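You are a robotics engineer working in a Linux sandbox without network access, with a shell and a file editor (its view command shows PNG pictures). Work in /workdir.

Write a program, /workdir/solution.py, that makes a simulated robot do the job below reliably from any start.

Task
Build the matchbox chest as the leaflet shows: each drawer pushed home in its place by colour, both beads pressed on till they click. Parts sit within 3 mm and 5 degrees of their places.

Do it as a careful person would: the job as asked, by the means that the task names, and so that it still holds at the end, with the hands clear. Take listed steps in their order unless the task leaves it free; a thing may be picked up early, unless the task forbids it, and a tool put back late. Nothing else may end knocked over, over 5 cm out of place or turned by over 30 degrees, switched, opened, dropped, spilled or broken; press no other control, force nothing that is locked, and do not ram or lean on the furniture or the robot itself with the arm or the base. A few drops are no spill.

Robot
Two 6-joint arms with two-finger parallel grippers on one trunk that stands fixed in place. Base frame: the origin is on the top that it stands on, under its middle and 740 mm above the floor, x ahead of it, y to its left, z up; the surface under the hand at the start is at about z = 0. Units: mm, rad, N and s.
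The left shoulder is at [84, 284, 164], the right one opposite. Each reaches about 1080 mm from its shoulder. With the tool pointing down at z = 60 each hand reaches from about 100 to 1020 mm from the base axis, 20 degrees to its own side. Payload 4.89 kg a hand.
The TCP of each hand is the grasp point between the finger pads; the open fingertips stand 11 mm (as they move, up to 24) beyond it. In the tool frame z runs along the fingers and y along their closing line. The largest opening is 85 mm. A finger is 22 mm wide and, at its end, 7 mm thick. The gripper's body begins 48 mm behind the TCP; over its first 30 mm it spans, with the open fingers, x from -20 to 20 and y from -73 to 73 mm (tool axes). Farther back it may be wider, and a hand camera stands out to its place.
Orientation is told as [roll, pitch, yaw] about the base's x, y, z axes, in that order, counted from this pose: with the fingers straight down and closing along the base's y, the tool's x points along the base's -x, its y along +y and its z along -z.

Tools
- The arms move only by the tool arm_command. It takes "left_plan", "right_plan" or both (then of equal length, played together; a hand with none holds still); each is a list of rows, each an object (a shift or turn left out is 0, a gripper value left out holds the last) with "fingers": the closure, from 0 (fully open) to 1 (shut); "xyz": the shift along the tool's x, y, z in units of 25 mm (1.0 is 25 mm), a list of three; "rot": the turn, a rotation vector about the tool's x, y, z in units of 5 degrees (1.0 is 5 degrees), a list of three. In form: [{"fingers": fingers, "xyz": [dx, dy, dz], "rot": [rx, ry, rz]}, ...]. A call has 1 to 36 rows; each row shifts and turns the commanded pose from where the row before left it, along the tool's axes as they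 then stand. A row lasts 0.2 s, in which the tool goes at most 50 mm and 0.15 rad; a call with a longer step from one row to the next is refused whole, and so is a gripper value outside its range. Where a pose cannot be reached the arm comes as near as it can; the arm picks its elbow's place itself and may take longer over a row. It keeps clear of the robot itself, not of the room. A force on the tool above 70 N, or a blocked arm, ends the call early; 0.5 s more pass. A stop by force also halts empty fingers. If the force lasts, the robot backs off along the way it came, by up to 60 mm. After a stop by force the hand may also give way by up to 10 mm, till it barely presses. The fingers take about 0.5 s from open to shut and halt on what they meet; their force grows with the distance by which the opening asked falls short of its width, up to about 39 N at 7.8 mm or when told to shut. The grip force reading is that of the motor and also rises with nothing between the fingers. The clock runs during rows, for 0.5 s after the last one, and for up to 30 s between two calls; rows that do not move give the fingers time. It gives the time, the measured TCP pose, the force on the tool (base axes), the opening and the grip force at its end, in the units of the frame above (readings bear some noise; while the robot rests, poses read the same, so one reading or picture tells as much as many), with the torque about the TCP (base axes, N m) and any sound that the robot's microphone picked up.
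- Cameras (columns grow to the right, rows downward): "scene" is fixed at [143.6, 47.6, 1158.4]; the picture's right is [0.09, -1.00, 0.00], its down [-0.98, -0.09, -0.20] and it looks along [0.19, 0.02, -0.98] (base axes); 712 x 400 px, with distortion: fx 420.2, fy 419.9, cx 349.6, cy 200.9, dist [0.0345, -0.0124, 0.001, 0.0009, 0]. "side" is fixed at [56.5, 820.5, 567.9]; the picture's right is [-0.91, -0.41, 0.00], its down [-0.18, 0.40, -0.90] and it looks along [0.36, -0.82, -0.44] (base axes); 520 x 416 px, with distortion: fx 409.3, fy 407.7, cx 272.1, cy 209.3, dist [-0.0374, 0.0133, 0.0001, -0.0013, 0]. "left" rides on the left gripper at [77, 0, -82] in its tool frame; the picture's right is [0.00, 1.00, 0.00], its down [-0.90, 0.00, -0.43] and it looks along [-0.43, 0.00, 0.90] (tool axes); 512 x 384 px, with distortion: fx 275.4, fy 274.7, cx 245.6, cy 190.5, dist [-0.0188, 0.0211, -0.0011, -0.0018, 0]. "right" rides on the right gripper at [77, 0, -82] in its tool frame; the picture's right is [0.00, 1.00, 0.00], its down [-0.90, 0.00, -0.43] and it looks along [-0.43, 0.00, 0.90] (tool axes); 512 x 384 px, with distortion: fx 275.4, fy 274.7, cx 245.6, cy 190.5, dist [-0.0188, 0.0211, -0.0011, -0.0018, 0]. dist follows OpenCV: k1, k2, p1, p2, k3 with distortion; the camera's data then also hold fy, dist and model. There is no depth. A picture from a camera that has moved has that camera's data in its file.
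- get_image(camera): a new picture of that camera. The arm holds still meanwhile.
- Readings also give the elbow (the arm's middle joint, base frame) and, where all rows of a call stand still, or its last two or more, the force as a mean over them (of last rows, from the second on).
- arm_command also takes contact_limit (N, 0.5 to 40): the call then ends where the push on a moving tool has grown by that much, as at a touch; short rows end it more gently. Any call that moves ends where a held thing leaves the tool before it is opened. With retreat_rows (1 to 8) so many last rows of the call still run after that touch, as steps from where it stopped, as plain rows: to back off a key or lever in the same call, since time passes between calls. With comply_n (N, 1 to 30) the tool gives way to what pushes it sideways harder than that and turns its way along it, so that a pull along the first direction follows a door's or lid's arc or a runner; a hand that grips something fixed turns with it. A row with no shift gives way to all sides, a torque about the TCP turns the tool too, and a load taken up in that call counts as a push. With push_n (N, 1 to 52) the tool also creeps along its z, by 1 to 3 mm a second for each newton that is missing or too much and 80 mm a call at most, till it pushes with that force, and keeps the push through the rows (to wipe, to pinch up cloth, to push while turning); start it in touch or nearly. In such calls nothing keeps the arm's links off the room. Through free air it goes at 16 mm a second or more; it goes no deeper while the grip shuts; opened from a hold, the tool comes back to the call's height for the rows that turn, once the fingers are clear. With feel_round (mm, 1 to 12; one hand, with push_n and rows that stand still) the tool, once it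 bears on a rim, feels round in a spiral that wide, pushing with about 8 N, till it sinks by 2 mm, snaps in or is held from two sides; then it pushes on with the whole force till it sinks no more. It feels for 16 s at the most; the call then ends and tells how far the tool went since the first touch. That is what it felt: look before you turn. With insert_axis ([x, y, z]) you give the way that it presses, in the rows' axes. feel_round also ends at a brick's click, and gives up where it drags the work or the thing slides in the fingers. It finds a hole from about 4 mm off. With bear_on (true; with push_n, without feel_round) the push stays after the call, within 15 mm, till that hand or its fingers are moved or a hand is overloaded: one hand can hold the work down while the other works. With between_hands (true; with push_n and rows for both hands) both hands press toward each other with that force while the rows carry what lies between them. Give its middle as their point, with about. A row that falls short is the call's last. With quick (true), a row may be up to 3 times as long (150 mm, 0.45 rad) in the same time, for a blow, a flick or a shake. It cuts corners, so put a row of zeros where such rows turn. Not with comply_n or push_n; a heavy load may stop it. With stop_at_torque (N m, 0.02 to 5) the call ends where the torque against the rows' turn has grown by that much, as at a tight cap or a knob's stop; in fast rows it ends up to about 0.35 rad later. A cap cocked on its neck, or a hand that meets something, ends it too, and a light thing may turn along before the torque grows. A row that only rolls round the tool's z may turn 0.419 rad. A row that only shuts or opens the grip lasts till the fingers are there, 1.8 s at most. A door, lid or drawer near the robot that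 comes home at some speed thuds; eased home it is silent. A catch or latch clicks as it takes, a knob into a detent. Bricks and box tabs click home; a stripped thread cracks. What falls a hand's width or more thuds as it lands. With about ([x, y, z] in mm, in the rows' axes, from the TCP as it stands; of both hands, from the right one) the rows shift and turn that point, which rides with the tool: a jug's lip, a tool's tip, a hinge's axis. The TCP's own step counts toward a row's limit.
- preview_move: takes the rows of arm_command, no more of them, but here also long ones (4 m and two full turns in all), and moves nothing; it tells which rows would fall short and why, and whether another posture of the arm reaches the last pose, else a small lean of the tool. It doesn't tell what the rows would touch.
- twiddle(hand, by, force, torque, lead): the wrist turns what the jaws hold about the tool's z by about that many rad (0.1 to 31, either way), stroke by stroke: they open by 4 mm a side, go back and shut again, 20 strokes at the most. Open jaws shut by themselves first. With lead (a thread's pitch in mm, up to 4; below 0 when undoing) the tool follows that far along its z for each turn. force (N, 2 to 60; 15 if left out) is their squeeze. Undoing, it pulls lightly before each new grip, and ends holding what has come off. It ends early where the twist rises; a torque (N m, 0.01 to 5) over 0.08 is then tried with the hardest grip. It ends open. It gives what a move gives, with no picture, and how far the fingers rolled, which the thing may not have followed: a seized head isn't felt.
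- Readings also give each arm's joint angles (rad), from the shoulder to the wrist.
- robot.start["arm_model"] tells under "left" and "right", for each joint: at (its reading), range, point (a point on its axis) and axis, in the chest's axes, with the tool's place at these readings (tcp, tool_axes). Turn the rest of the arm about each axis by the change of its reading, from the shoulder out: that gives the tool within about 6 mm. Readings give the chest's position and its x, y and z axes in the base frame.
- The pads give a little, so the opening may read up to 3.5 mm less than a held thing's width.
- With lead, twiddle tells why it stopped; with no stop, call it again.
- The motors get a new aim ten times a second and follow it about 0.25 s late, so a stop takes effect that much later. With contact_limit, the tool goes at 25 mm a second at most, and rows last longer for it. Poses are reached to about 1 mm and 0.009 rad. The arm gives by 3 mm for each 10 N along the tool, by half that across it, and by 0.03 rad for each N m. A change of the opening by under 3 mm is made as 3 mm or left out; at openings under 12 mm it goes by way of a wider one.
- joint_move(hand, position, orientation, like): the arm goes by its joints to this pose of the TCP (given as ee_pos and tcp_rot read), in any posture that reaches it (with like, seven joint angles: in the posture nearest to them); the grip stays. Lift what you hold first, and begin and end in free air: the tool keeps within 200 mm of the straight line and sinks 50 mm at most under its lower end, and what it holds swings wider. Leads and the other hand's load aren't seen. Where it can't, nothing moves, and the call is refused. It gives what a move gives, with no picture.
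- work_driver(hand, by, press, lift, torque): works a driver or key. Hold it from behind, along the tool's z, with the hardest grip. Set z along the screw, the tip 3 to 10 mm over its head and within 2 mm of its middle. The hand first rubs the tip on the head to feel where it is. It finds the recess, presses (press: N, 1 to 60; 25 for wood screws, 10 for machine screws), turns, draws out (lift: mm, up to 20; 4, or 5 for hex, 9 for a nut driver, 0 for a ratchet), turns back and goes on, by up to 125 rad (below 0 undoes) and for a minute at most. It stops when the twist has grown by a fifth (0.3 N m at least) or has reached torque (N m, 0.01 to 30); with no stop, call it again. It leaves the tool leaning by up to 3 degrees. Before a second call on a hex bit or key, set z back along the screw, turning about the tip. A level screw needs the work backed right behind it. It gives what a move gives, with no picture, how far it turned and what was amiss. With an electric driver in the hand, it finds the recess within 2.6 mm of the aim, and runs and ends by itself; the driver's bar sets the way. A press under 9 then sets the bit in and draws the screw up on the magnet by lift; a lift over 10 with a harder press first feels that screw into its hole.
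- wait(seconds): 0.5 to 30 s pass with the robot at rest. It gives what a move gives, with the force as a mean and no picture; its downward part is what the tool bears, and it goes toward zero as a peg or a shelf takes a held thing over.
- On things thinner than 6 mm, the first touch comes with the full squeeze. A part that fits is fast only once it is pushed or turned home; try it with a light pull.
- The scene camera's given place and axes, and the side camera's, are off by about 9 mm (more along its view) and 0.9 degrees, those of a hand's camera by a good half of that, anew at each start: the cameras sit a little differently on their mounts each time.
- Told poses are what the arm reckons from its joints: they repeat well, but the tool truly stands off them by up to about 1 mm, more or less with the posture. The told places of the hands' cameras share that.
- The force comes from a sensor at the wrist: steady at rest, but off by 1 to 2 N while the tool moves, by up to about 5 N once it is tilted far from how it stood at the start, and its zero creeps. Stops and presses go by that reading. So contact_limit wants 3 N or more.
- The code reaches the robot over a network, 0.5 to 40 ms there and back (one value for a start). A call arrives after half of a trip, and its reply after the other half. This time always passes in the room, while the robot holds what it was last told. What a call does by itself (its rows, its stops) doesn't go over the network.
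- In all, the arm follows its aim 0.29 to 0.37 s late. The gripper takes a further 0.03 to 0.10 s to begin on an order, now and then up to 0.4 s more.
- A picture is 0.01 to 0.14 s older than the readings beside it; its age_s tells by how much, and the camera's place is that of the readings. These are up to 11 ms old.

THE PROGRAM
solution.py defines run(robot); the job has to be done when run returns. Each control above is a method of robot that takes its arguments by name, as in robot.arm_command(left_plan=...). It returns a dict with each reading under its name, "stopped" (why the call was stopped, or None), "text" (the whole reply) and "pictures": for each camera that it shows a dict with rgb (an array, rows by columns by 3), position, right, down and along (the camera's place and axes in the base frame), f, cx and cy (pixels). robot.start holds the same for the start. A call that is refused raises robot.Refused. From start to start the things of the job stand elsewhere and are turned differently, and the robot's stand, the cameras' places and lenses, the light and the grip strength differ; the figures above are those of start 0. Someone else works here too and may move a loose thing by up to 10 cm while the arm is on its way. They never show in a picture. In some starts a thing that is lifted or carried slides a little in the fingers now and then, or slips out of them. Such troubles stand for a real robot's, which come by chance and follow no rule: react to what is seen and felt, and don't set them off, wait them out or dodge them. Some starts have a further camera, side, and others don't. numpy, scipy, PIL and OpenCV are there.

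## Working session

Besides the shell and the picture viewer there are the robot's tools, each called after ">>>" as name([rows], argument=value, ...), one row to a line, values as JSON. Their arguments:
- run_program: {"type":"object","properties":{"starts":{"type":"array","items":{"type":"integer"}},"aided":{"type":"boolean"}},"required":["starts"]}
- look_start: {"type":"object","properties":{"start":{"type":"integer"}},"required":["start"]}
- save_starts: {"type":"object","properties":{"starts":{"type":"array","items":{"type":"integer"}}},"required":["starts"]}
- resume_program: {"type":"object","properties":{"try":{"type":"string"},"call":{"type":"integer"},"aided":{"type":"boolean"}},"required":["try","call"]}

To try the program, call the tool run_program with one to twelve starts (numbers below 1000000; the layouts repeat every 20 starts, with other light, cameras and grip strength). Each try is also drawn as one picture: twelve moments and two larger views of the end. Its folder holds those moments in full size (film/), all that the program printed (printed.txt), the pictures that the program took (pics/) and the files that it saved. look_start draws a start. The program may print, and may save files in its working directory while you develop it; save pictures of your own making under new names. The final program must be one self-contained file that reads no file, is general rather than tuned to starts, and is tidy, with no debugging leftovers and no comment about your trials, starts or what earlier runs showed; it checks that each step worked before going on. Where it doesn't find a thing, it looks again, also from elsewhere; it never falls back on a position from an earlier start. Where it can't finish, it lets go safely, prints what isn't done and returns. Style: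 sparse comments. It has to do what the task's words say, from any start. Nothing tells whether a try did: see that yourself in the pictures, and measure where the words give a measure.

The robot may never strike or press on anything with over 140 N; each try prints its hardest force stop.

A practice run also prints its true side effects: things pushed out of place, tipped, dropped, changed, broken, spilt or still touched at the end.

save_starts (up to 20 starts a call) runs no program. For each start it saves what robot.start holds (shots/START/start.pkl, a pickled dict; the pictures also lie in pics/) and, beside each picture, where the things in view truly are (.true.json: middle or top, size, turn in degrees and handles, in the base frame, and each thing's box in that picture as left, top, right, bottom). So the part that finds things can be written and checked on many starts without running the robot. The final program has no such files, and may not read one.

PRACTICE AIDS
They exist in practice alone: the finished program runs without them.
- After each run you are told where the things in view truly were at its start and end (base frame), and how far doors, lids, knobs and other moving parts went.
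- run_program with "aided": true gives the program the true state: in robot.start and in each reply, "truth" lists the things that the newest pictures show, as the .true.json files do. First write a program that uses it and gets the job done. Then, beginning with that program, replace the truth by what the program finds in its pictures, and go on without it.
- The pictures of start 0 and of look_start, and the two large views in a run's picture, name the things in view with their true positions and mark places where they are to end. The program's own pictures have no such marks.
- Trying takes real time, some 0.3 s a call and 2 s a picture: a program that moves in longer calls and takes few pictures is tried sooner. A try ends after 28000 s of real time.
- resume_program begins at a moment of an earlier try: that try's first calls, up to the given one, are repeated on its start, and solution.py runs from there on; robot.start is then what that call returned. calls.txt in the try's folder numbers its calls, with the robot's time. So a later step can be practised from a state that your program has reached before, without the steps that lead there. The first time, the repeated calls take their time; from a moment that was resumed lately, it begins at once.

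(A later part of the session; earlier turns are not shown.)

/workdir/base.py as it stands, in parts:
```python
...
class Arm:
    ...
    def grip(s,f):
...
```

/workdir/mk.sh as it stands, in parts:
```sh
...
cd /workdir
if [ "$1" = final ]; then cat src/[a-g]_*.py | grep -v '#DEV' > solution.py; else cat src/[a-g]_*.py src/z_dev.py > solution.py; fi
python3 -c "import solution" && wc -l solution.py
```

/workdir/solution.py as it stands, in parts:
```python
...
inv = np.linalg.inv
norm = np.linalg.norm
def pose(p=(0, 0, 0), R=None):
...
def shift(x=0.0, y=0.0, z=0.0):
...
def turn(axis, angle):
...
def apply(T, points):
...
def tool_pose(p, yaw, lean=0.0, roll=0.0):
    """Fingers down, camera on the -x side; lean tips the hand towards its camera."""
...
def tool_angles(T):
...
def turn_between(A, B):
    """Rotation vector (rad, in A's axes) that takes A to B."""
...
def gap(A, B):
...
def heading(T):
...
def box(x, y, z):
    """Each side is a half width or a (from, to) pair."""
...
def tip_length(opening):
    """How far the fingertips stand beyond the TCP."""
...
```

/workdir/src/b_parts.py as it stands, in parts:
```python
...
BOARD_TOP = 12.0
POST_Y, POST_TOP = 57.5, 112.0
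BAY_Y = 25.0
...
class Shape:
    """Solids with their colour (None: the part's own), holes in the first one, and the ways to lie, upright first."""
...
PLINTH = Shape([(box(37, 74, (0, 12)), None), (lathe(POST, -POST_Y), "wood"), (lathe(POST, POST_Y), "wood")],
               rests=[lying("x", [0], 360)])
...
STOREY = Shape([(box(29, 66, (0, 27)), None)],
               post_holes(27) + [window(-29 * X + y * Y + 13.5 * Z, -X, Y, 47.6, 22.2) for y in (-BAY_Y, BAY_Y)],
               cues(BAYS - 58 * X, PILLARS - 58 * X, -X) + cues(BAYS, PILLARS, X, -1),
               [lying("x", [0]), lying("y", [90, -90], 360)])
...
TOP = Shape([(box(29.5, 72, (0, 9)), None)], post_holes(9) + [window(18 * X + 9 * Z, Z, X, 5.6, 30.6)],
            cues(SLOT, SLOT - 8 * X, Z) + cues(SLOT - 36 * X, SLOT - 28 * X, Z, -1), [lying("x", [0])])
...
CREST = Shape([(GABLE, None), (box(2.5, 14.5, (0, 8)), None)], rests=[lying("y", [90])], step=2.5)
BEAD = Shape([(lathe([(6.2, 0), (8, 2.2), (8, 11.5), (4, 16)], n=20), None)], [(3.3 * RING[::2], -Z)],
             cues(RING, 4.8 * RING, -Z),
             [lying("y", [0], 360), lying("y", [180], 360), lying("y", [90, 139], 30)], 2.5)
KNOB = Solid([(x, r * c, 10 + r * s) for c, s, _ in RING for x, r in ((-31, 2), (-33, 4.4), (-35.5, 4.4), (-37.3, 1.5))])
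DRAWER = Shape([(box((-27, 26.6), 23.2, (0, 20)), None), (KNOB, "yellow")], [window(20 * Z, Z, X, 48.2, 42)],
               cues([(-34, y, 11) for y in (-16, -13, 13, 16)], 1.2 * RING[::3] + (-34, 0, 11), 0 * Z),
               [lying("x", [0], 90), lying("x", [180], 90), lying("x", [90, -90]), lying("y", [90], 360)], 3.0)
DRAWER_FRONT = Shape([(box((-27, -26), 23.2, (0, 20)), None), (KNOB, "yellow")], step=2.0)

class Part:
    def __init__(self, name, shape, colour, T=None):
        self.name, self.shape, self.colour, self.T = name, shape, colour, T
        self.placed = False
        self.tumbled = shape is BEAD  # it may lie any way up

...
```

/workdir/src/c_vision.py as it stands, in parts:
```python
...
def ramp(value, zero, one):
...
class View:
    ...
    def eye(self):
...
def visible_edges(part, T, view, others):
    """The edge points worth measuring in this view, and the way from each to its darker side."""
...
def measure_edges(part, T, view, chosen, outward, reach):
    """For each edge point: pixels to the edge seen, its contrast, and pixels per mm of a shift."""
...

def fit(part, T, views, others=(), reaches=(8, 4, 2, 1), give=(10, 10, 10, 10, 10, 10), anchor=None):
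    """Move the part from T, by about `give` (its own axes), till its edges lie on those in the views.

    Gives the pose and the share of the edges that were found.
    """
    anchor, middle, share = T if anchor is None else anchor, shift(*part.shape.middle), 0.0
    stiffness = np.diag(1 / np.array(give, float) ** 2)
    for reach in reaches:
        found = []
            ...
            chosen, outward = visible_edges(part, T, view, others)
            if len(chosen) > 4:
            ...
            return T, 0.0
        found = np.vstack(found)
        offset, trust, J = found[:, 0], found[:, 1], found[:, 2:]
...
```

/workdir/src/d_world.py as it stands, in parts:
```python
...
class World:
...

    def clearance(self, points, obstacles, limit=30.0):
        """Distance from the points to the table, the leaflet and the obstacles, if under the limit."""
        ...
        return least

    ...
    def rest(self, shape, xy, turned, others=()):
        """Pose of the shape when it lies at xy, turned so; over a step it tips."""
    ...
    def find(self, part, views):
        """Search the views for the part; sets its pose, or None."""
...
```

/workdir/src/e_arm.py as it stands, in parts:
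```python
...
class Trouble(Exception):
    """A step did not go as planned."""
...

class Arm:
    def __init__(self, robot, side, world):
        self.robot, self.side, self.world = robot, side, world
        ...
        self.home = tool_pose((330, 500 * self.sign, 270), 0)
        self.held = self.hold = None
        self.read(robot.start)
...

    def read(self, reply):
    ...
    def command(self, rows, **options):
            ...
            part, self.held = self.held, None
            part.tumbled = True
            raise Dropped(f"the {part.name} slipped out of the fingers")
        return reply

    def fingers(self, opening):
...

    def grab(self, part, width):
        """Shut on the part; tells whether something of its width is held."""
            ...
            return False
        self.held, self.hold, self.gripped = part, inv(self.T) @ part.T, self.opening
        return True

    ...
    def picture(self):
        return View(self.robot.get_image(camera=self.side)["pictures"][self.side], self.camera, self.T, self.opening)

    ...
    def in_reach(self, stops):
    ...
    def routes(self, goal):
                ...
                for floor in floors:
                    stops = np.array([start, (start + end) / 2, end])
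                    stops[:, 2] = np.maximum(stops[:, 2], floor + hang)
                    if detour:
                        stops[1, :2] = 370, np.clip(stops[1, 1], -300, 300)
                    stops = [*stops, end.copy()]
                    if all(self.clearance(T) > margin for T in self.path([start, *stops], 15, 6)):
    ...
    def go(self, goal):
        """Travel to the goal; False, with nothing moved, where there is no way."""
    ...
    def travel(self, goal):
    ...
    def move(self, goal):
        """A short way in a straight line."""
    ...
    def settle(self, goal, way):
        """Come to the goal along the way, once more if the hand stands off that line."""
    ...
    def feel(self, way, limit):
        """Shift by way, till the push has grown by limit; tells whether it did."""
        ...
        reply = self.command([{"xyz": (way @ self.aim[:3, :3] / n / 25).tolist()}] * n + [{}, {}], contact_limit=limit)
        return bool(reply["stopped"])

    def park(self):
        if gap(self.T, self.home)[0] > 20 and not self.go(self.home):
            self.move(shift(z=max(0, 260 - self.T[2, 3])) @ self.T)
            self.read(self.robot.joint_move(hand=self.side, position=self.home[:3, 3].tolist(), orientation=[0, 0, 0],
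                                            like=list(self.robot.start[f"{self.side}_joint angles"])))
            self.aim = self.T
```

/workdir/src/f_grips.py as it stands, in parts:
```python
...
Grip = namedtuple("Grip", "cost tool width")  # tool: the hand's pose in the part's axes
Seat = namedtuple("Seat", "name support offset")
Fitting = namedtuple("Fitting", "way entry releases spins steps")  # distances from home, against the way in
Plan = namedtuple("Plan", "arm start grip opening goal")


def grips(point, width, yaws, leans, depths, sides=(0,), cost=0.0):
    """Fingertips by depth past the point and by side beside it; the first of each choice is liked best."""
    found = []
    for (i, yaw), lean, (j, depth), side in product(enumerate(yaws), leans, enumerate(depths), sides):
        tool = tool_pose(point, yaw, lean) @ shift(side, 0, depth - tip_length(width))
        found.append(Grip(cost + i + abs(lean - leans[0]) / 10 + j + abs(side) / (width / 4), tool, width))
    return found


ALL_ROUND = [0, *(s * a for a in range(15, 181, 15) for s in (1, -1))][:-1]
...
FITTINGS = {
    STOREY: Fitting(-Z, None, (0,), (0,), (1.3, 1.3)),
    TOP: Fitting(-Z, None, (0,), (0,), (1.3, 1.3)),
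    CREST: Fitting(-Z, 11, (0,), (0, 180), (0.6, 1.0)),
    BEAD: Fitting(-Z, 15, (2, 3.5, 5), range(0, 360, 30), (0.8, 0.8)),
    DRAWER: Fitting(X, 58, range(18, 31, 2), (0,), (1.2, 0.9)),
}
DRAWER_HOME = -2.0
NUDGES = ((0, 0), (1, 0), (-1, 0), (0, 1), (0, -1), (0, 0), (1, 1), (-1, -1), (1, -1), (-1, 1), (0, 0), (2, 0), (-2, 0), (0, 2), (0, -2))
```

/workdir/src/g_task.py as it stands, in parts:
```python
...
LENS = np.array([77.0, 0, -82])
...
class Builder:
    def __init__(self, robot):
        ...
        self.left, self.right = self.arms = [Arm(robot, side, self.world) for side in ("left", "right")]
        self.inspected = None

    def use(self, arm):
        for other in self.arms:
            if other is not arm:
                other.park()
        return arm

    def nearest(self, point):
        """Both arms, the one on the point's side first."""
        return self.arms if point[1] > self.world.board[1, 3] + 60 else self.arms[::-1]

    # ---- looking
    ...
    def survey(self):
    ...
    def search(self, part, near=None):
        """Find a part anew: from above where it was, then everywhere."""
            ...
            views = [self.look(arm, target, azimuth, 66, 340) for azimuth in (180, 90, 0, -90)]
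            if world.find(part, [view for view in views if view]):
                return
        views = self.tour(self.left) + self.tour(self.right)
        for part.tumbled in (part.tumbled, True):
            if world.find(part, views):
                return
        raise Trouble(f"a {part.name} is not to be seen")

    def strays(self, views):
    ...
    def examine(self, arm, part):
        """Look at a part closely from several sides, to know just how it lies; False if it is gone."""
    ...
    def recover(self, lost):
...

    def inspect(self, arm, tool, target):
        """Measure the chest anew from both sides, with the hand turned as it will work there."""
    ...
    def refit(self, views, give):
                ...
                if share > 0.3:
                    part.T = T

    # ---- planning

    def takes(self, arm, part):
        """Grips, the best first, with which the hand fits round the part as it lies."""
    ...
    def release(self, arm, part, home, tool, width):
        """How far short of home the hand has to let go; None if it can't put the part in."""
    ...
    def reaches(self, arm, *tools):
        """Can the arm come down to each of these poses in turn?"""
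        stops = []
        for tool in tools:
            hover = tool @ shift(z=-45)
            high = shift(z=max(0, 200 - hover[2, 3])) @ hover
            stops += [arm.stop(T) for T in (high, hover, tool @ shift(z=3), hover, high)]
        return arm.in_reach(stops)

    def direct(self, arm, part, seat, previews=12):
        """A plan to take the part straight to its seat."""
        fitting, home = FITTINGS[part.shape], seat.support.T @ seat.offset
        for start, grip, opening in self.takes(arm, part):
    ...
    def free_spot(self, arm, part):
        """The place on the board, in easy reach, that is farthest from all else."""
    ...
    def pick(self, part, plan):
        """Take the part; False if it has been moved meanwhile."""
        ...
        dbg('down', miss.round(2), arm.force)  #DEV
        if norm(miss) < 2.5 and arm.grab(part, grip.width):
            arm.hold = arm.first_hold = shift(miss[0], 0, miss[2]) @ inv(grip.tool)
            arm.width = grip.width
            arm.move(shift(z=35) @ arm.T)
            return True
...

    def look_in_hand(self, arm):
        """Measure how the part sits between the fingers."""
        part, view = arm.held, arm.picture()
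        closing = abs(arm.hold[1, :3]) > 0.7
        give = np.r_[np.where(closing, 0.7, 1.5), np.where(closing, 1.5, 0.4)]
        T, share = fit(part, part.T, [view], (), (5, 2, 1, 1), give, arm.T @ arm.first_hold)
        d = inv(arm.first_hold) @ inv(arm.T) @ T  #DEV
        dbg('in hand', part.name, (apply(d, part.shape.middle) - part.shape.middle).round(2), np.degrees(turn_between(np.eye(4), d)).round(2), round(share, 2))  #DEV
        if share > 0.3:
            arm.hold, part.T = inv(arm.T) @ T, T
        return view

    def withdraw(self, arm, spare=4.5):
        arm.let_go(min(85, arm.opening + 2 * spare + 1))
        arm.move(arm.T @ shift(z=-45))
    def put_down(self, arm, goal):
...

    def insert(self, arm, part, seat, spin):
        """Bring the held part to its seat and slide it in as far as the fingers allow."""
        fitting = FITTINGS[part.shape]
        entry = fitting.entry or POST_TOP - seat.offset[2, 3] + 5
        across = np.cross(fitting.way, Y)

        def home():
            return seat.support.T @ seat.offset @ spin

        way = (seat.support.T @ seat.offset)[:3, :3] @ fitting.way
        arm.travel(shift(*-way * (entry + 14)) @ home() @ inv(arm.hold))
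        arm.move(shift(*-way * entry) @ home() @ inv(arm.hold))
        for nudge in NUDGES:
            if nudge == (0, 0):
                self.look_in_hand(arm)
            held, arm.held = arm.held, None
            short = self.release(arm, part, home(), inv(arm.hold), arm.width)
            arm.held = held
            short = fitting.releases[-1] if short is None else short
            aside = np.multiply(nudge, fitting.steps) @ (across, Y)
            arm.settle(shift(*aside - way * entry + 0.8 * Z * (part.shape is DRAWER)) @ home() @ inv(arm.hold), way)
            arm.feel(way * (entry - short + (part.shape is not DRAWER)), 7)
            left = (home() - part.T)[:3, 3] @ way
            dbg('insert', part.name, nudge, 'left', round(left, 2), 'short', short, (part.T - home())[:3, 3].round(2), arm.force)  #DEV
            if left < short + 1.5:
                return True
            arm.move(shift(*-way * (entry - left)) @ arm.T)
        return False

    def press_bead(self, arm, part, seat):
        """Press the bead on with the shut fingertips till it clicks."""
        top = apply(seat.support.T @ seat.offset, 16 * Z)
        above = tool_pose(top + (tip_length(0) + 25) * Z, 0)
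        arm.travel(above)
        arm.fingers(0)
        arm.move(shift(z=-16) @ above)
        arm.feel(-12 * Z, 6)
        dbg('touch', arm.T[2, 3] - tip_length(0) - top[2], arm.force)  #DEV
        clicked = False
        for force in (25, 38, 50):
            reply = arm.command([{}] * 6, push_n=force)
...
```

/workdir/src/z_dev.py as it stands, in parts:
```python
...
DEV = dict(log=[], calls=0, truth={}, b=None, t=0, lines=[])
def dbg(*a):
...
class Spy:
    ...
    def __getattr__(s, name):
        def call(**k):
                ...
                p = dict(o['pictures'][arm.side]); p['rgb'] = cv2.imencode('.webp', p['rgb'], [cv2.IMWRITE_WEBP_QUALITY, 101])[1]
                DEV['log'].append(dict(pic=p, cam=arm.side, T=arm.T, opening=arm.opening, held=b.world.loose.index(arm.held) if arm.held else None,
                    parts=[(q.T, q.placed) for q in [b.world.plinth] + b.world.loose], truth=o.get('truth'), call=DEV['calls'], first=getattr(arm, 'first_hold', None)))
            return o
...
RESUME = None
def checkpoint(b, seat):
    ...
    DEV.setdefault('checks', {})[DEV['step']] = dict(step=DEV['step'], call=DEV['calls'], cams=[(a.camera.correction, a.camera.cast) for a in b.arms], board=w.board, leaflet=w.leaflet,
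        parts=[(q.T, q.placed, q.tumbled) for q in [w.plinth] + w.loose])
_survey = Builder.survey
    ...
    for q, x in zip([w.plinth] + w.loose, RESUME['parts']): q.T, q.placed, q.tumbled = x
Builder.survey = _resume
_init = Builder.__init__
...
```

View /workdir/v/m.png

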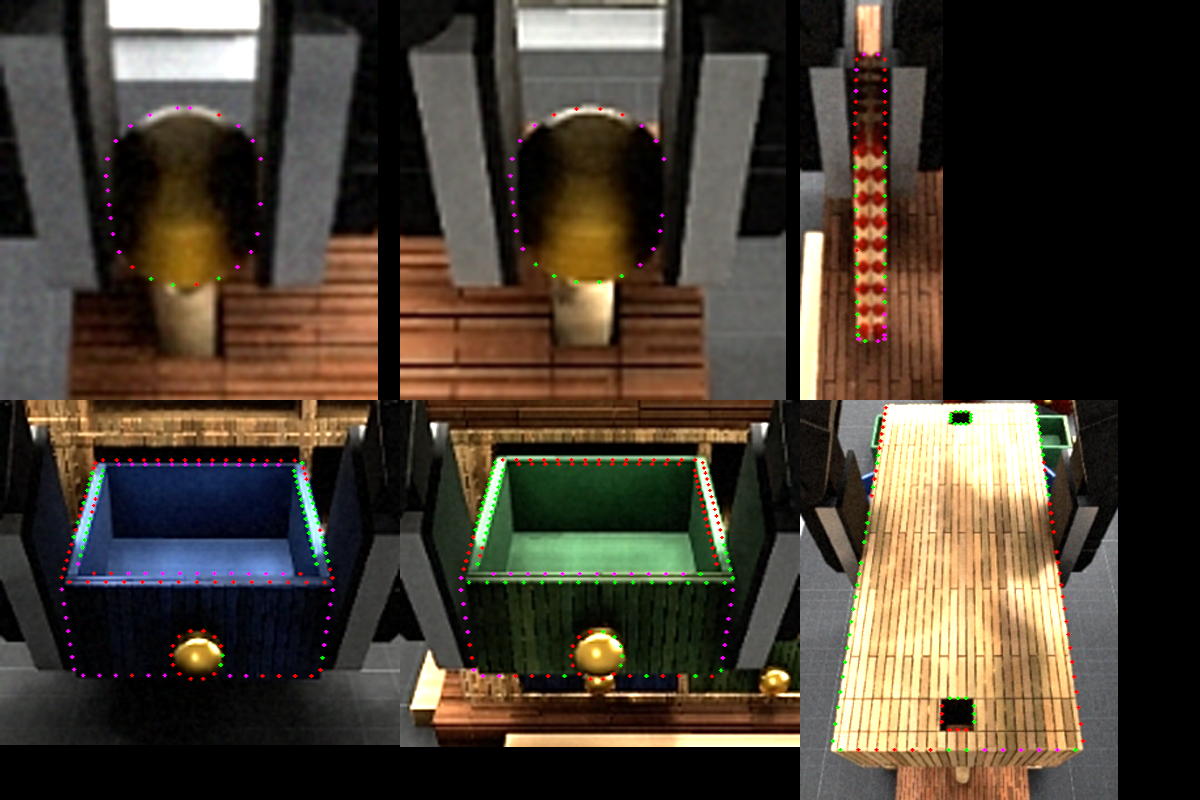

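```bash
cd /workdir && python3 - <<'E'
p='src/c_vision.py';s=open(p).read()
a=s.index("def fit(");b=s.index("        found = np.vstack(found)")
s=s[:a]+'''def fit(part, T, views, others, reaches, give, riders=()):
    """Move the part from T, by about `give` (its own axes), till its edges lie on those in the views.

    Riders move with it and count as well. Gives the pose and the share of the edges that were found.
    """
    anchor, middle, share = T, shift(*part.shape.middle), 0.0
    members = [(part, shift())] + [(rider, inv(part.T) @ rider.T) for rider in riders]
    stiffness = np.diag(1 / np.array(give, float) ** 2)
    for reach in reaches:
        found = []
        for view, (member, place) in product(views, members):
            chosen, outward = visible_edges(member, T @ place, view, [other for other in others if other is not member])
            if len(chosen) > 4:
                offset, contrast, gradient = measure_edges(member, T @ place, view, chosen, outward, reach)
                gradient = gradient @ T[:3, :3]
                lever = np.radians(np.cross(apply(place, member.shape.point[chosen]) - part.shape.middle, gradient))
                found.append(np.c_[offset, ramp(contrast, 0.1, 0.35), gradient, lever])
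        if sum(map(len, found)) < 15:
            return T, 0.0
'''+s[b:]
open(p,'w').write(s)

p='src/b_parts.py';s=open(p).read()
s=s.replace("""        self.placed = False
""","""        self.placed, self.seat, self.failures = False, None, 0
""")
s=s.replace("DRAWER_FRONT = Shape([(box((-27, -26), 23.2, (0, 20)), None), (KNOB, \"yellow\")], step=2.0)","KNOB_ALONE = Shape([(KNOB, \"yellow\")], step=1.5)")
open(p,'w').write(s)

p='src/f_grips.py';s=open(p).read()
s=s.replace('''Seat = namedtuple("Seat", "name support offset")
''','')
s=s.replace('''Plan = namedtuple("Plan", "arm start grip opening goal")
''','''Plan = namedtuple("Plan", "arm start grip opening goal")


class Seat:
    def __init__(self, name, pool, support, offset):
        self.name, self.pool, self.support, self.offset = name, pool, support, offset
        self.part = None

    @property
    def home(self):
        return self.support.part.T @ self.offset
''')
s=s.replace("DRAWER_HOME = -2.0\n","")
open(p,'w').write(s)

p='src/e_arm.py';s=open(p).read()
s=s.replace("""            part.tumbled = True
""","""            part.tumbled = True
            dbg('DROP', part, self.opening, reply['stopped'])  #DEV
""")
s=s.replace("""        self.held, self.hold, self.gripped = part, inv(self.T) @ part.T, self.opening
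""","""        self.held, self.hold, self.gripped, self.width = part, hold, self.opening, width
""")
s=s.replace("def grab(self, part, width):","def grab(self, part, hold, width):")
s=s.replace("self.held = self.hold = None","self.held = self.hold = self.gripped = self.width = None")
s=s.replace("""        return View(self.robot.get_image(camera=self.side)["pictures"][self.side], self.camera, self.T, self.opening)""",
"""        picture = self.robot.get_image(camera=self.side)["pictures"][self.side]
        return View(picture, self.camera, self.T, self.width + 2 if self.held else self.opening)""")
s=s.replace("""                    stops = np.array([start, (start + end) / 2, end])
                    stops[:, 2] = np.maximum(stops[:, 2], floor + hang)
                    if detour:
                        stops[1, :2] = 370, np.clip(stops[1, 1], -300, 300)
""","""                    stops = np.array(roundabout(start, end) if detour else [start, end])
                    stops[:, 2] = np.maximum(stops[:, 2], floor + hang)
""")
s=s.replace('''class Arm:
''','''def roundabout(start, end):
    """Stops that have the hand do its turning away from the robot's own body."""
    place = 370, np.clip((start[1] + end[1]) / 2, -300, 300)
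    return [start, np.r_[place, start[2:]], np.r_[place, end[2:]], end]


class Arm:
''')
s=s.replace("""        return bool(reply["stopped"])

""","""        return bool(reply["stopped"])

    def push(self, way, idle):
        \"\"\"Shift by way; tells whether the hand then bears against something, however light.\"\"\"
        if self.feel(way, 4):
            return True
        self.command([{}] * 4)
        dbg('push', way.round(1), (self.force - idle).round(1))  #DEV
        return (idle - self.force) @ way > 0.9 * norm(way)

    def idle_force(self):
        self.command([{}] * 4)
        return self.force

""")
open(p,'w').write(s)

p='src/d_world.py';s=open(p).read()
s=s.replace("""    def clearance(self, points""","""    def stack(self):
        return [part for part in self.others() if part.placed and part.shape in (PLINTH, STOREY, TOP)]

    def clearance(self, points""")
open(p,'w').write(s)

p='src/g_task.py';s=open(p).read()
s=s.replace("""        self.inspected = None

    def use""","""        self.inspected = None
        world, self.seats = self.world, []
        base = Seat("plinth", [], None, None)
        base.part = world.plinth
        storeys = [Seat(f"storey {k + 1}", world.storeys, base, shift(z=12 + 27 * k)) for k in range(3)]
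        top = Seat("top", [world.top], base, shift(z=93))
        beads = [Seat(f"{side} bead", world.beads, base, shift(0, y, 102)) for side, y in (("left", POST_Y), ("right", -POST_Y))]
        drawers = [Seat(f"{colour} drawer of {storey.name}", [d for d in world.drawers if d.colour == colour], storey, shift(-0.8, y, 2.5))
                   for storey, row in zip(storeys, LEAFLET_ROWS) for colour, y in zip(row, (BAY_Y, -BAY_Y))]
        self.seats = [*storeys, top, *beads, Seat("crest", [world.crest], top, shift(18, 0, 1)), *drawers]

    def use""")
s=s.replace("""            if world.find(part, [view for view in views if view]):
                return
""","""            if world.find(part, [view for view in views if view]):
                return True
""")
s=s.replace("""            if world.find(part, views):
                return
        raise Trouble(f"a {part.name} is not to be seen")
""","""            if world.find(part, views):
                return True
        return False
""")
a=s.index("    def inspect(");b=s.index("    # ---- planning")
s=s[:a]+'''    def inspect(self, arm, tool, seat):
        """Measure the chest anew from both sides of a seat, with the hand turned as it will work there."""
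        target = apply(seat.home, {STOREY: 20 * Z, DRAWER: -27 * X}.get(seat.pool[0].shape, 0 * Z))
        self.use(arm).fingers(85)
        views = []
        for side in (-70, 70, 0):
            for distance in (150, 180, 210, 250):
                T = pose((0, 0, 0), tool[:3, :3])
                T[:3, 3] = target - apply(T, LENS + distance * np.array([-0.33, 0, 0.94]) + side * distance / 180 * Y)
                if arm.clearance(T) > 15 and arm.go(T):
                    views.append(arm.picture())
                    break
        self.inspected = arm, tool, seat, views
        return views

    def refit(self, views, seat, level=True):
        """Fit the chest as a whole, then the part that bears the seat, which has some play."""
        world, support = self.world, seat.support.part

        def carry(moved, T):
            moved.T = T
            for other in self.seats:
                if other.part and other.part is not moved:
                    other.part.T = other.home

        carry(world.plinth, world.plinth.T)
        T, share = fit(world.plinth, world.plinth.T, views, world.others(), (3, 1.5, 1), (2, 2, 1, 0.01, 0.01, 1), world.stack()[1:])
        dbg('chest', T[:3, 3].round(2), round(heading(T), 2), round(share, 2))  #DEV
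        if share > 0.25:
            carry(world.plinth, shift(*T[:3, 3]) @ turn("z", heading(T)))
            T, share = fit(support, support.T, views, world.others(), (1.5, 1), (0.15, 0.15, 0.01, 0.01, 0.01, 0.1))
            dbg('support', (T - support.T)[:3, 3].round(2), round(heading(T), 2), round(share, 2))  #DEV
            if level:
                T[2, 3] += BOARD_TOP - world.plinth.T[2, 3]
                world.plinth.T[2, 3] = BOARD_TOP
                carry(support, T)

    def shortfall(self, seat, part, views):
        """How far the part is seen to be from home, along its way in; None if it isn't on that way."""
        fitting, home, others = FITTINGS[part.shape], seat.home, self.world.others(part)
        probe = Part(part.name, KNOB_ALONE, None, home) if part.shape is DRAWER else part
        give = np.where(fitting.way, 10, 0.3 if part.shape is DRAWER else 1).tolist() + [0.01 if part.shape is DRAWER else 2] * 3
        for short in np.arange(0, self.entry(seat), 7):
            T, share = fit(probe, home @ shift(*-short * fitting.way), views, others, (4, 2, 1), give)
            offset = (inv(home) @ T)[:3, 3]
            dbg('verify', part.name, short, offset.round(2), round(gap(T, home)[1], 1), round(share, 2))  #DEV
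            if share > 0.4 and norm(np.cross(offset, fitting.way)) < 3:
                return -offset @ fitting.way
        return None

    def entry(self, seat):
        """Distance from home at which a part is just clear of its seat."""
        return FITTINGS[seat.pool[0].shape].entry or POST_TOP - seat.offset[2, 3] + 5

'''+s[b:]
s=s.replace("""        stops = []
        for tool in tools:
            hover = tool @ shift(z=-45)
            high = shift(z=max(0, 200 - hover[2, 3])) @ hover
            stops += [arm.stop(T) for T in (high, hover, tool @ shift(z=3), hover, high)]
        return arm.in_reach(stops)
""","""        stops = [arm.stop(shift(z=max(0, 200 - arm.T[2, 3])) @ arm.T)]
        for tool in tools:
            hover = tool @ shift(z=-45)
            high = arm.stop(shift(z=max(0, 150 - hover[2, 3])) @ hover)
            stops += [*roundabout(stops[-1], high)[1:], *(arm.stop(T) for T in (hover, tool @ shift(z=3), hover)), high]
        return arm.in_reach(stops[:-3])
""")
s=s.replace("fitting, home = FITTINGS[part.shape], seat.support.T @ seat.offset","fitting, home = FITTINGS[part.shape], seat.home")
s=s.replace("""        part.T = T
        tool = T @ grip.tool
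""","""        if T[2, 2] > 0.999 and abs(T[2, 3] - BOARD_TOP) < 1.5 and part.shape is not CREST:
            T = shift(*T[:2, 3], BOARD_TOP) @ turn("z", heading(T))
        part.T = T
        tool = T @ grip.tool
""")
s=s.replace("""        if norm(miss) < 2.5 and arm.grab(part, grip.width):
            arm.hold = arm.first_hold = shift(miss[0], 0, miss[2]) @ inv(grip.tool)
            arm.width = grip.width
""","""        if norm(miss) < 2.5 and arm.grab(part, shift(miss[0], 0, miss[2]) @ inv(grip.tool), grip.width):
""")
a=s.index("    def look_in_hand(");b=s.index("    def withdraw(")
s=s[:a]+'''    def look_in_hand(self, arm):
        """See whether the part has slid between the fingers, and how."""
        part, view = arm.held, arm.picture()
        closing = abs(arm.hold[1, :3]) > 0.7
        give = np.r_[np.where(closing, 0.5, 3), np.where(closing, 3, 0.3)]
        if part.shape is BEAD:
            give = np.r_[np.where(abs(part.T[2, :3]) > 0.7, 3, 0.01), 0.01, 0.01, 0.01]
        T, share = fit(part, part.T, [view], (), (7, 3, 1.5, 1), give)
        d = inv(part.T) @ T  #DEV
        dbg('in hand', part.name, (apply(d, part.shape.middle) - part.shape.middle).round(2), np.degrees(turn_between(np.eye(4), d)).round(2), round(share, 2))  #DEV
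        if share > (0.15 if part.shape is BEAD else 0.3) and max(gap(T, part.T)) > 1:
            arm.hold, part.T = inv(arm.T) @ T, T

'''+s[b:]
a=s.index("    def insert(")
s=s[:a]+'''    def insert(self, arm, part, seat, spin):
        """Bring the held part to its seat and slide it in as far as the fingers allow."""
        fitting, entry, home = FITTINGS[part.shape], self.entry(seat), seat.home @ spin
        way, across = seat.home[:3, :3] @ fitting.way, np.cross(fitting.way, Y)
        arm.travel(shift(*-way * (entry + 14)) @ home @ inv(arm.hold))
        for nudge in NUDGES:
            if nudge == (0, 0):
                self.look_in_hand(arm)
            held, arm.held = arm.held, None
            short = self.release(arm, part, home, inv(arm.hold), arm.width)
            arm.held = held
            short = fitting.releases[-1] if short is None else short
            aside = np.multiply(nudge, fitting.steps) @ (across, Y) + 1.0 * Z * (part.shape is DRAWER)
            arm.settle(shift(*aside - way * entry) @ home @ inv(arm.hold), way)
            if part.shape is DRAWER:
                idle = arm.idle_force()
                if not arm.push(way * 8, idle):
                    arm.feel(way * (entry - short - 8), 4)
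            else:
                arm.feel(way * (entry - short + 1.5), 7)
            left = (home - part.T)[:3, 3] @ way
            dbg('insert', part.name, nudge, 'left', round(left, 2), 'short', short, (part.T - home)[:3, 3].round(2), arm.force)  #DEV
            if left < short + (4 if part.shape is BEAD else 2.5):
                return True
            arm.move(shift(*-way * (entry + 4 - left)) @ arm.T)
        return False

    def press(self, arm, seat, part, forces):
        """Press a part down with the shut fingertips; tells whether it clicked."""
        top = apply(part.T, {TOP: (-12, 0, 9)}.get(part.shape, part.shape.corners[:, 2].max() * Z))
        above = tool_pose(top + (tip_length(0) + 25) * Z, 0)
        arm.travel(above)
        arm.fingers(0)
        arm.move(shift(z=-13) @ above)
        arm.feel(-(top[2] - seat.home[2, 3] - part.shape.corners[:, 2].max() + 15) * Z, 6)
        dbg('touch', arm.T[2, 3] - tip_length(0) - top[2], arm.force)  #DEV
        clicked = False
        for force in forces:
            heard = arm.command([{}] * 6, push_n=force)["text"]
            dbg('press', force, arm.T[2, 3] - tip_length(0) - top[2], arm.force)  #DEV
            clicked = "snap" in heard or "click" in heard
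            if clicked:
                break
        arm.move(shift(z=35) @ arm.T)
        return clicked

    def push_drawer(self, arm, seat, part):
        """Push the knob with the shut fingers, bit by bit, till the drawer bears against the chest."""
        way = seat.home[:3, 0]
        pushing = seat.home @ tool_pose((-37.3, 0, 10), 0, 10) @ shift(11, 0, 5 - tip_length(0))
        out = (seat.home - part.T)[:3, 3] @ way
        arm.travel(shift(*-way * (out + 18) + 30 * Z) @ pushing)
        arm.fingers(0)
        arm.move(shift(*-way * (out + 8)) @ pushing)
        idle = arm.idle_force()
        for stop in (*range(int(out) // 10 * 10, 0, -10), 2, -1, -2, -3):
            if arm.push(way * ((pushing - arm.aim)[:3, 3] @ way - stop), idle):
                break
        dbg('pushed', (arm.T - pushing)[:3, 3].round(2), arm.force)  #DEV
        arm.move(shift(*-way * 15) @ arm.T)

    def finish(self, arm, seat, part, tool):
        """Drive the part home and look that it is; False if it isn't in its seat."""
        clicked = part.shape is not BEAD
        for attempt in range(4):
            if part.shape is DRAWER:
                self.push_drawer(arm, seat, part)
            elif not clicked:
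                clicked = self.press(arm, seat, part, (25, 38, 50))
            elif attempt:
                self.press(arm, seat, part, (6 + 5 * attempt,))
            seat.part = part
            views = self.inspect(arm, tool, seat)
            self.refit(views, seat, level=False)
            short = self.shortfall(seat, part, views)
            if short is None:
                break
            part.T = seat.home @ shift(*-short * FITTINGS[part.shape].way)
            if short < 1.8 and clicked:
                return True
        seat.part = None
        return False

    def plan(self, part, seat):
        """The best plan for the part, and whether it leads straight to the seat."""
        for planner, arm in product((self.direct, self.staged), self.nearest(part.middle)):
            plan = planner(self.use(arm), part, seat)
            if plan:
                return plan, planner == self.direct
        raise Trouble(f"no grip is free on the {part.name}")

    def install(self, part, seat):
        """One go at putting the part in its seat."""
        if part.T is None and not self.search(part):
            raise Trouble(f"a {part.name} is not to be seen")
        if not self.examine(self.nearest(part.middle)[0], part):
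            return
        plan, direct = self.plan(part, seat)
        arm = plan.arm
        if not direct:
            dbg('staging', arm.side, tool_angles(plan.start @ plan.grip.tool).round(), tool_angles(plan.goal @ plan.grip.tool).round(), plan.goal[:3, 3].round())  #DEV
            if self.pick(part, plan):
                self.put_down(arm, plan.goal)
            return
        tool = seat.home @ plan.goal @ plan.grip.tool
        dbg('plan', arm.side, 'cost', round(plan.grip.cost, 1), plan.opening, tool_angles(plan.start @ plan.grip.tool).round(), tool_angles(tool).round())  #DEV
        last = self.inspected
        fresh = last and last[0] is arm and gap(last[1], tool)[1] < 25 and gap(last[2].home, seat.home)[0] < 60
        self.refit(last[3] if fresh else self.inspect(arm, tool, seat), seat)
        if not self.pick(part, plan):
            return
        self.inspected = None
        if not self.insert(arm, part, seat, plan.goal):
            raise Trouble(f"the {part.name} doesn't go in")
        self.withdraw(arm)
        part.placed = True
        if not self.finish(arm, seat, part, tool_pose((0, 0, 0), 0) if part.shape is BEAD else tool):
            part.placed, part.tumbled = False, True
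            self.recover([part])

    def effort(self, part):
        if part.T is None:
            return 40 + 10 * part.failures
        take = next(self.takes(self.nearest(part.middle)[0], part), None)
        return 10 * part.failures + (take[1].cost if take else 30)

    def free_hands(self):
        for arm in self.arms:
            if arm.held:
                part = arm.held
                self.put_down(arm, self.world.rest(part.shape, self.free_spot(arm, part), shift()))

    def fill(self, seat):
        for _ in range(8):
            part = min((part for part in seat.pool if not part.placed), key=self.effort)
            try:
                self.install(part, seat)
            except Dropped as trouble:
                print(trouble)
                self.recover([part])
            except Trouble as trouble:
                print(trouble)
                dbg('TROUBLE', trouble)  #DEV
                part.failures += 1
                self.free_hands()
            if seat.part:
                return True
        return False

    def build(self):
        self.survey()
        for seat in self.seats:
            if checkpoint(self, seat): continue  #DEV
            if not self.fill(seat):
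                raise Trouble(seat.name)
        for arm in self.arms:
            arm.park()


def run(robot):
    Builder(robot).build()
'''
open(p,'w').write(s)

p='src/z_dev.py';s=open(p).read()
s=s.replace("parts=[(q.T, q.placed, q.tumbled) for q in [w.plinth] + w.loose])","parts=[(q.T, q.placed, q.tumbled) for q in [w.plinth] + w.loose], seats=[w.loose.index(s.part) if s.part else None for s in b.seats])")
s=s.replace("Builder.survey = _resume","    for s, i in zip(b.seats, RESUME['seats']): s.part = None if i is None else w.loose[i]\nBuilder.survey = _resume")
s=s.replace(", first=getattr(arm, 'first_hold', None)","").replace("T=arm.T, opening=arm.opening,","T=arm.T, opening=arm.width + 2 if arm.held else arm.opening,")
s=s.replace("parts=[(q.T, q.placed) for q in","parts=[(None if q.T is None else q.T.copy(), q.placed) for q in")
open(p,'w').write(s)
E
./mk.sh; grep -n "seat.support.T\|first_hold\|DRAWER_FRONT\|DRAWER_HOME" solution.py
```

```text
1498 solution.py
```

```bash
cd /workdir && cat > show.sh <<'E'
#!/bin/bash
# brief digest of runs
for r in "$@"; do for d in /workdir/runs/$r*; do echo "## $(basename $d)"; grep -a "DROP\|TROUBLE\|CRASH\|lost\|again\|STOPPED\|staging\|not gripped\|cpu\|None\|HEARD.*\(thud\|crack\)\|insert.*(-\?[12], \|insert.*, -\?[12])" $d/dbg.txt | cut -c1-${W:-170}; done; done
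E
chmod +x show.sh
```

```text
(no output)
```

>>> run_program(starts=[1,2,4,6], aided=true)

```text
start 1: the program ran to its end; ended at 179 s after 147 calls; force stops 0; side effects: none; picture: runs/016_start1/film.png
truly, at the start (base frame, mm): chest storey middle [493.0, 41.0, 26.0], turned 93.0 degrees; matchbox drawer middle [476.0, -288.0, 22.0], turned -156.0 degrees; matchbox drawer middle [439.0, -362.0, 22.0], turned -90.0 degrees; chest storey middle [376.0, 75.0, 26.0], turned -90.0 degrees; matchbox drawer middle [409.0, -427.0, 22.0], turned 95.0 degrees; matchbox drawer middle [314.0, -270.0, 22.0], turned -90.0 degrees; chest storey middle [248.0, 40.0, 26.0], turned 38.0 degrees; matchbox drawer middle [315.0, -386.0, 22.0], turned 88.0 degrees; matchbox drawer middle [340.0, -520.0, 22.0], turned 77.0 degrees; chest top middle [391.0, 260.0, 17.0], turned -88.0 degrees; crest middle [284.0, 225.0, 33.0], turned -90.0 degrees; corner bead middle [190.0, -124.0, 8.0], turned -82.0 degrees; corner bead middle [293.0, -197.0, 20.0], turned -65.0 degrees; chest kit leaflet middle [646.0, -113.0, 133.0], turned -91.0 degrees; windmill kit board middle [584.0, -120.0, 729.0], turned -90.0 degrees; chest plinth middle [389.0, -120.0, 68.0], turned -90.0 degrees
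truly, at the end (base frame, mm): chest storey middle [493.0, 41.0, 26.0], turned 93.0 degrees; matchbox drawer middle [476.0, -288.0, 22.0], turned -156.0 degrees; matchbox drawer middle [439.0, -362.0, 22.0], turned -90.0 degrees; chest storey middle [389.0, -121.0, 38.0], turned -90.0 degrees; matchbox drawer middle [409.0, -427.0, 22.0], turned 95.0 degrees; matchbox drawer middle [314.0, -270.0, 22.0], turned -90.0 degrees; chest storey middle [315.0, 25.0, 26.0], turned 29.0 degrees; matchbox drawer middle [315.0, -386.0, 22.0], turned 88.0 degrees; matchbox drawer middle [340.0, -520.0, 22.0], turned 77.0 degrees; chest top middle [391.0, 260.0, 17.0], turned -88.0 degrees; crest middle [284.0, 225.0, 33.0], turned -90.0 degrees; corner bead middle [190.0, -124.0, 8.0], turned -82.0 degrees; corner bead middle [293.0, -197.0, 20.0], turned -65.0 degrees; chest kit board middle [374.0, -120.0, 11.0], turned -90.0 degrees; chest plinth middle [389.0, -120.0, 68.0], turned -90.0 degrees; beech block middle [284.0, -695.0, 14.0], turned -90.0 degrees
ion.py", line 1238, in pick /     self.recover(lost + [part] * (share < 0.35)) /                         ~~~~~~~^~~~~~~~~~~~~~~~ / TypeError: can't multiply sequence by non-int of type 'numpy.bool' /

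start 2: the program ran to its end; ended at 1662 s after 1443 calls; force stops 0; side effects: none; picture: runs/016_start2/film.png
truly, at the start (base frame, mm): chest storey middle [474.0, 75.0, 26.0], turned -90.0 degrees; matchbox drawer middle [487.0, -244.0, 22.0], turned -173.0 degrees; matchbox drawer middle [442.0, -420.0, 22.0], turned 142.0 degrees; chest storey middle [354.0, 87.0, 26.0], turned -32.0 degrees; matchbox drawer middle [456.0, -509.0, 22.0], turned 88.0 degrees; matchbox drawer middle [325.0, -255.0, 22.0], turned -101.0 degrees; chest storey middle [177.0, 92.0, 21.0], turned 0.0 degrees; matchbox drawer middle [292.0, -337.0, 22.0], turned 139.0 degrees; matchbox drawer middle [253.0, -457.0, 22.0], turned -89.0 degrees; chest top middle [482.0, 292.0, 17.0], turned -164.0 degrees; crest middle [284.0, 225.0, 33.0], turned -90.0 degrees; corner bead middle [189.0, -72.0, 8.0], turned -11.0 degrees; corner bead middle [203.0, -190.0, 8.0], turned 89.0 degrees; chest kit leaflet middle [642.0, -93.0, 133.0], turned -90.0 degrees; chest plinth middle [389.0, -120.0, 68.0], turned -90.0 degrees; chest kit board middle [374.0, -120.0, 11.0], turned -90.0 degrees
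truly, at the end (base frame, mm): chest storey middle [390.0, -119.0, 92.0], turned -90.0 degrees; matchbox drawer middle [384.0, -145.0, 64.0], turned -90.0 degrees; matchbox drawer middle [384.0, -94.0, 91.0], turned -90.0 degrees; chest storey middle [390.0, -120.0, 65.0], turned -90.0 degrees; matchbox drawer middle [456.0, -509.0, 22.0], turned 88.0 degrees; matchbox drawer middle [384.0, -94.0, 37.0], turned -90.0 degrees; chest storey middle [390.0, -120.0, 38.0], turned -90.0 degrees; matchbox drawer middle [384.0, -145.0, 37.0], turned -90.0 degrees; matchbox drawer middle [384.0, -95.0, 64.0], turned -90.0 degrees; chest top middle [390.0, -120.0, 110.0], turned -90.0 degrees; crest middle [408.0, -120.0, 126.0], turned 90.0 degrees; corner bead middle [389.0, -177.0, 122.0], turned -71.0 degrees; corner bead middle [389.0, -62.0, 122.0], turned 89.0 degrees; beech block middle [284.0, -695.0, 14.0], turned -90.0 degrees; chest plinth middle [389.0, -120.0, 68.0], turned -90.0 degrees; stain bottle middle [164.0, -682.0, 39.0], turned -90.0 degrees
a red drawer is not to be seen
a red drawer is not to be seen
a red drawer is not to be seen
a red drawer is not to be seen
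a red drawer is not to be seen
a red drawer is not to be seen
a red drawer is not to be seen
a red drawer is not to be seen
, line 1441, in run /     Builder(robot).build() /     ~~~~~~~~~~~~~~~~~~~~^^ /   File "solution.py", line 1435, in build /     raise Trouble(seat.name) / <run_path>.Trouble: red drawer of storey 3 /

start 4: the program ran to its end; ended at 1407 s after 1124 calls; force stops 0; side effects: none; picture: runs/016_start4/film.png
truly, at the start (base frame, mm): chest storey middle [474.0, 75.0, 26.0], turned -90.0 degrees; matchbox drawer middle [421.0, -258.0, 22.0], turned 47.0 degrees; matchbox drawer middle [452.0, -370.0, 22.0], turned -136.0 degrees; chest storey middle [376.0, 75.0, 26.0], turned -90.0 degrees; matchbox drawer middle [437.0, -530.0, 22.0], turned -88.0 degrees; matchbox drawer middle [290.0, -291.0, 22.0], turned -109.0 degrees; chest storey middle [292.0, 20.0, 26.0], turned 80.0 degrees; matchbox drawer middle [314.0, -362.0, 22.0], turned -90.0 degrees; matchbox drawer middle [279.0, -462.0, 22.0], turned -76.0 degrees; chest top middle [495.0, 284.0, 17.0], turned -115.0 degrees; crest middle [284.0, 225.0, 33.0], turned -90.0 degrees; corner bead middle [164.0, -92.0, 8.0], turned -34.0 degrees; corner bead middle [176.0, -192.0, 8.0], turned 113.0 degrees; chest kit leaflet middle [646.0, -136.0, 133.0], turned -88.0 degrees; chest plinth middle [389.0, -120.0, 68.0], turned -90.0 degrees; chest kit board middle [374.0, -120.0, 11.0], turned -90.0 degrees
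truly, at the end (base frame, mm): chest storey middle [413.0, -120.0, 92.0], turned -91.0 degrees; matchbox drawer middle [311.0, -88.0, 22.0], turned -112.0 degrees; matchbox drawer middle [470.0, -372.0, 22.0], turned -137.0 degrees; chest storey middle [413.0, -120.0, 65.0], turned -91.0 degrees; matchbox drawer middle [452.0, -531.0, 22.0], turned -89.0 degrees; matchbox drawer middle [408.0, -95.0, 37.0], turned -91.0 degrees; chest storey middle [414.0, -120.0, 38.0], turned -91.0 degrees; matchbox drawer middle [334.0, -361.0, 22.0], turned -91.0 degrees; matchbox drawer middle [296.0, -460.0, 22.0], turned -77.0 degrees; chest top middle [413.0, -120.0, 110.0], turned -91.0 degrees; crest middle [431.0, -120.0, 126.0], turned 89.0 degrees; corner bead middle [413.0, -178.0, 122.0], turned -97.0 degrees; corner bead middle [414.0, -63.0, 122.0], turned 78.0 degrees; chest plinth middle [413.0, -120.0, 68.0], turned -91.0 degrees; chest kit board middle [398.0, -120.0, 11.0], turned -91.0 degrees; beech block middle [284.0, -695.0, 14.0], turned -90.0 degrees
the storey slipped out of the fingers
the blue drawer doesn't go in
the blue drawer doesn't go in
the blue drawer doesn't go in
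s[first:first + 36]) /   File "solution.py", line 726, in command /     raise Dropped(f"the {part.name} slipped out of the fingers") / <run_path>.Dropped: the blue drawer slipped out of the fingers /

start 6: the program ran to its end; ended at 215 s after 198 calls; force stops 0; side effects: none; picture: runs/016_start6/film.png
truly, at the start (base frame, mm): chest storey middle [424.0, 75.0, 26.0], turned -90.0 degrees; matchbox drawer middle [428.0, -226.0, 22.0], turned 108.0 degrees; matchbox drawer middle [341.0, -379.0, 22.0], turned -159.0 degrees; chest storey middle [326.0, 75.0, 26.0], turned -90.0 degrees; matchbox drawer middle [389.0, -454.0, 22.0], turned -90.0 degrees; matchbox drawer middle [257.0, -188.0, 22.0], turned -180.0 degrees; chest storey middle [114.0, 122.0, 20.0], turned 153.0 degrees; matchbox drawer middle [237.0, -289.0, 22.0], turned -38.0 degrees; matchbox drawer middle [228.0, -489.0, 22.0], turned -122.0 degrees; chest top middle [433.0, 295.0, 17.0], turned 163.0 degrees; crest middle [234.0, 225.0, 33.0], turned -90.0 degrees; corner bead middle [209.0, -26.0, 20.0], turned 71.0 degrees; corner bead middle [179.0, -109.0, 20.0], turned -170.0 degrees; chest kit leaflet middle [598.0, -137.0, 133.0], turned -89.0 degrees; chest plinth middle [339.0, -120.0, 68.0], turned -90.0 degrees; chest kit board middle [324.0, -120.0, 11.0], turned -90.0 degrees
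truly, at the end (base frame, mm): chest storey middle [340.0, -120.0, 65.0], turned -90.0 degrees; matchbox drawer middle [428.0, -226.0, 22.0], turned 108.0 degrees; matchbox drawer middle [341.0, -379.0, 22.0], turned -159.0 degrees; chest storey middle [339.0, -120.0, 38.0], turned -90.0 degrees; matchbox drawer middle [389.0, -454.0, 22.0], turned -90.0 degrees; matchbox drawer middle [257.0, -188.0, 22.0], turned -180.0 degrees; chest storey middle [108.0, 195.0, 14.0], turned 129.0 degrees; matchbox drawer middle [237.0, -289.0, 22.0], turned -38.0 degrees; matchbox drawer middle [228.0, -489.0, 22.0], turned -122.0 degrees; chest top middle [433.0, 295.0, 17.0], turned 163.0 degrees; crest middle [234.0, 225.0, 33.0], turned -90.0 degrees; corner bead middle [209.0, -26.0, 20.0], turned 71.0 degrees; corner bead middle [179.0, -109.0, 20.0], turned -170.0 degrees; chest kit board middle [324.0, -120.0, 11.0], turned -90.0 degrees; chest plinth middle [339.0, -120.0, 68.0], turned -90.0 degrees
ion.py", line 1238, in pick /     self.recover(lost + [part] * (share < 0.35)) /                         ~~~~~~~^~~~~~~~~~~~~~~~ / TypeError: can't multiply sequence by non-int of type 'numpy.bool' /
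```

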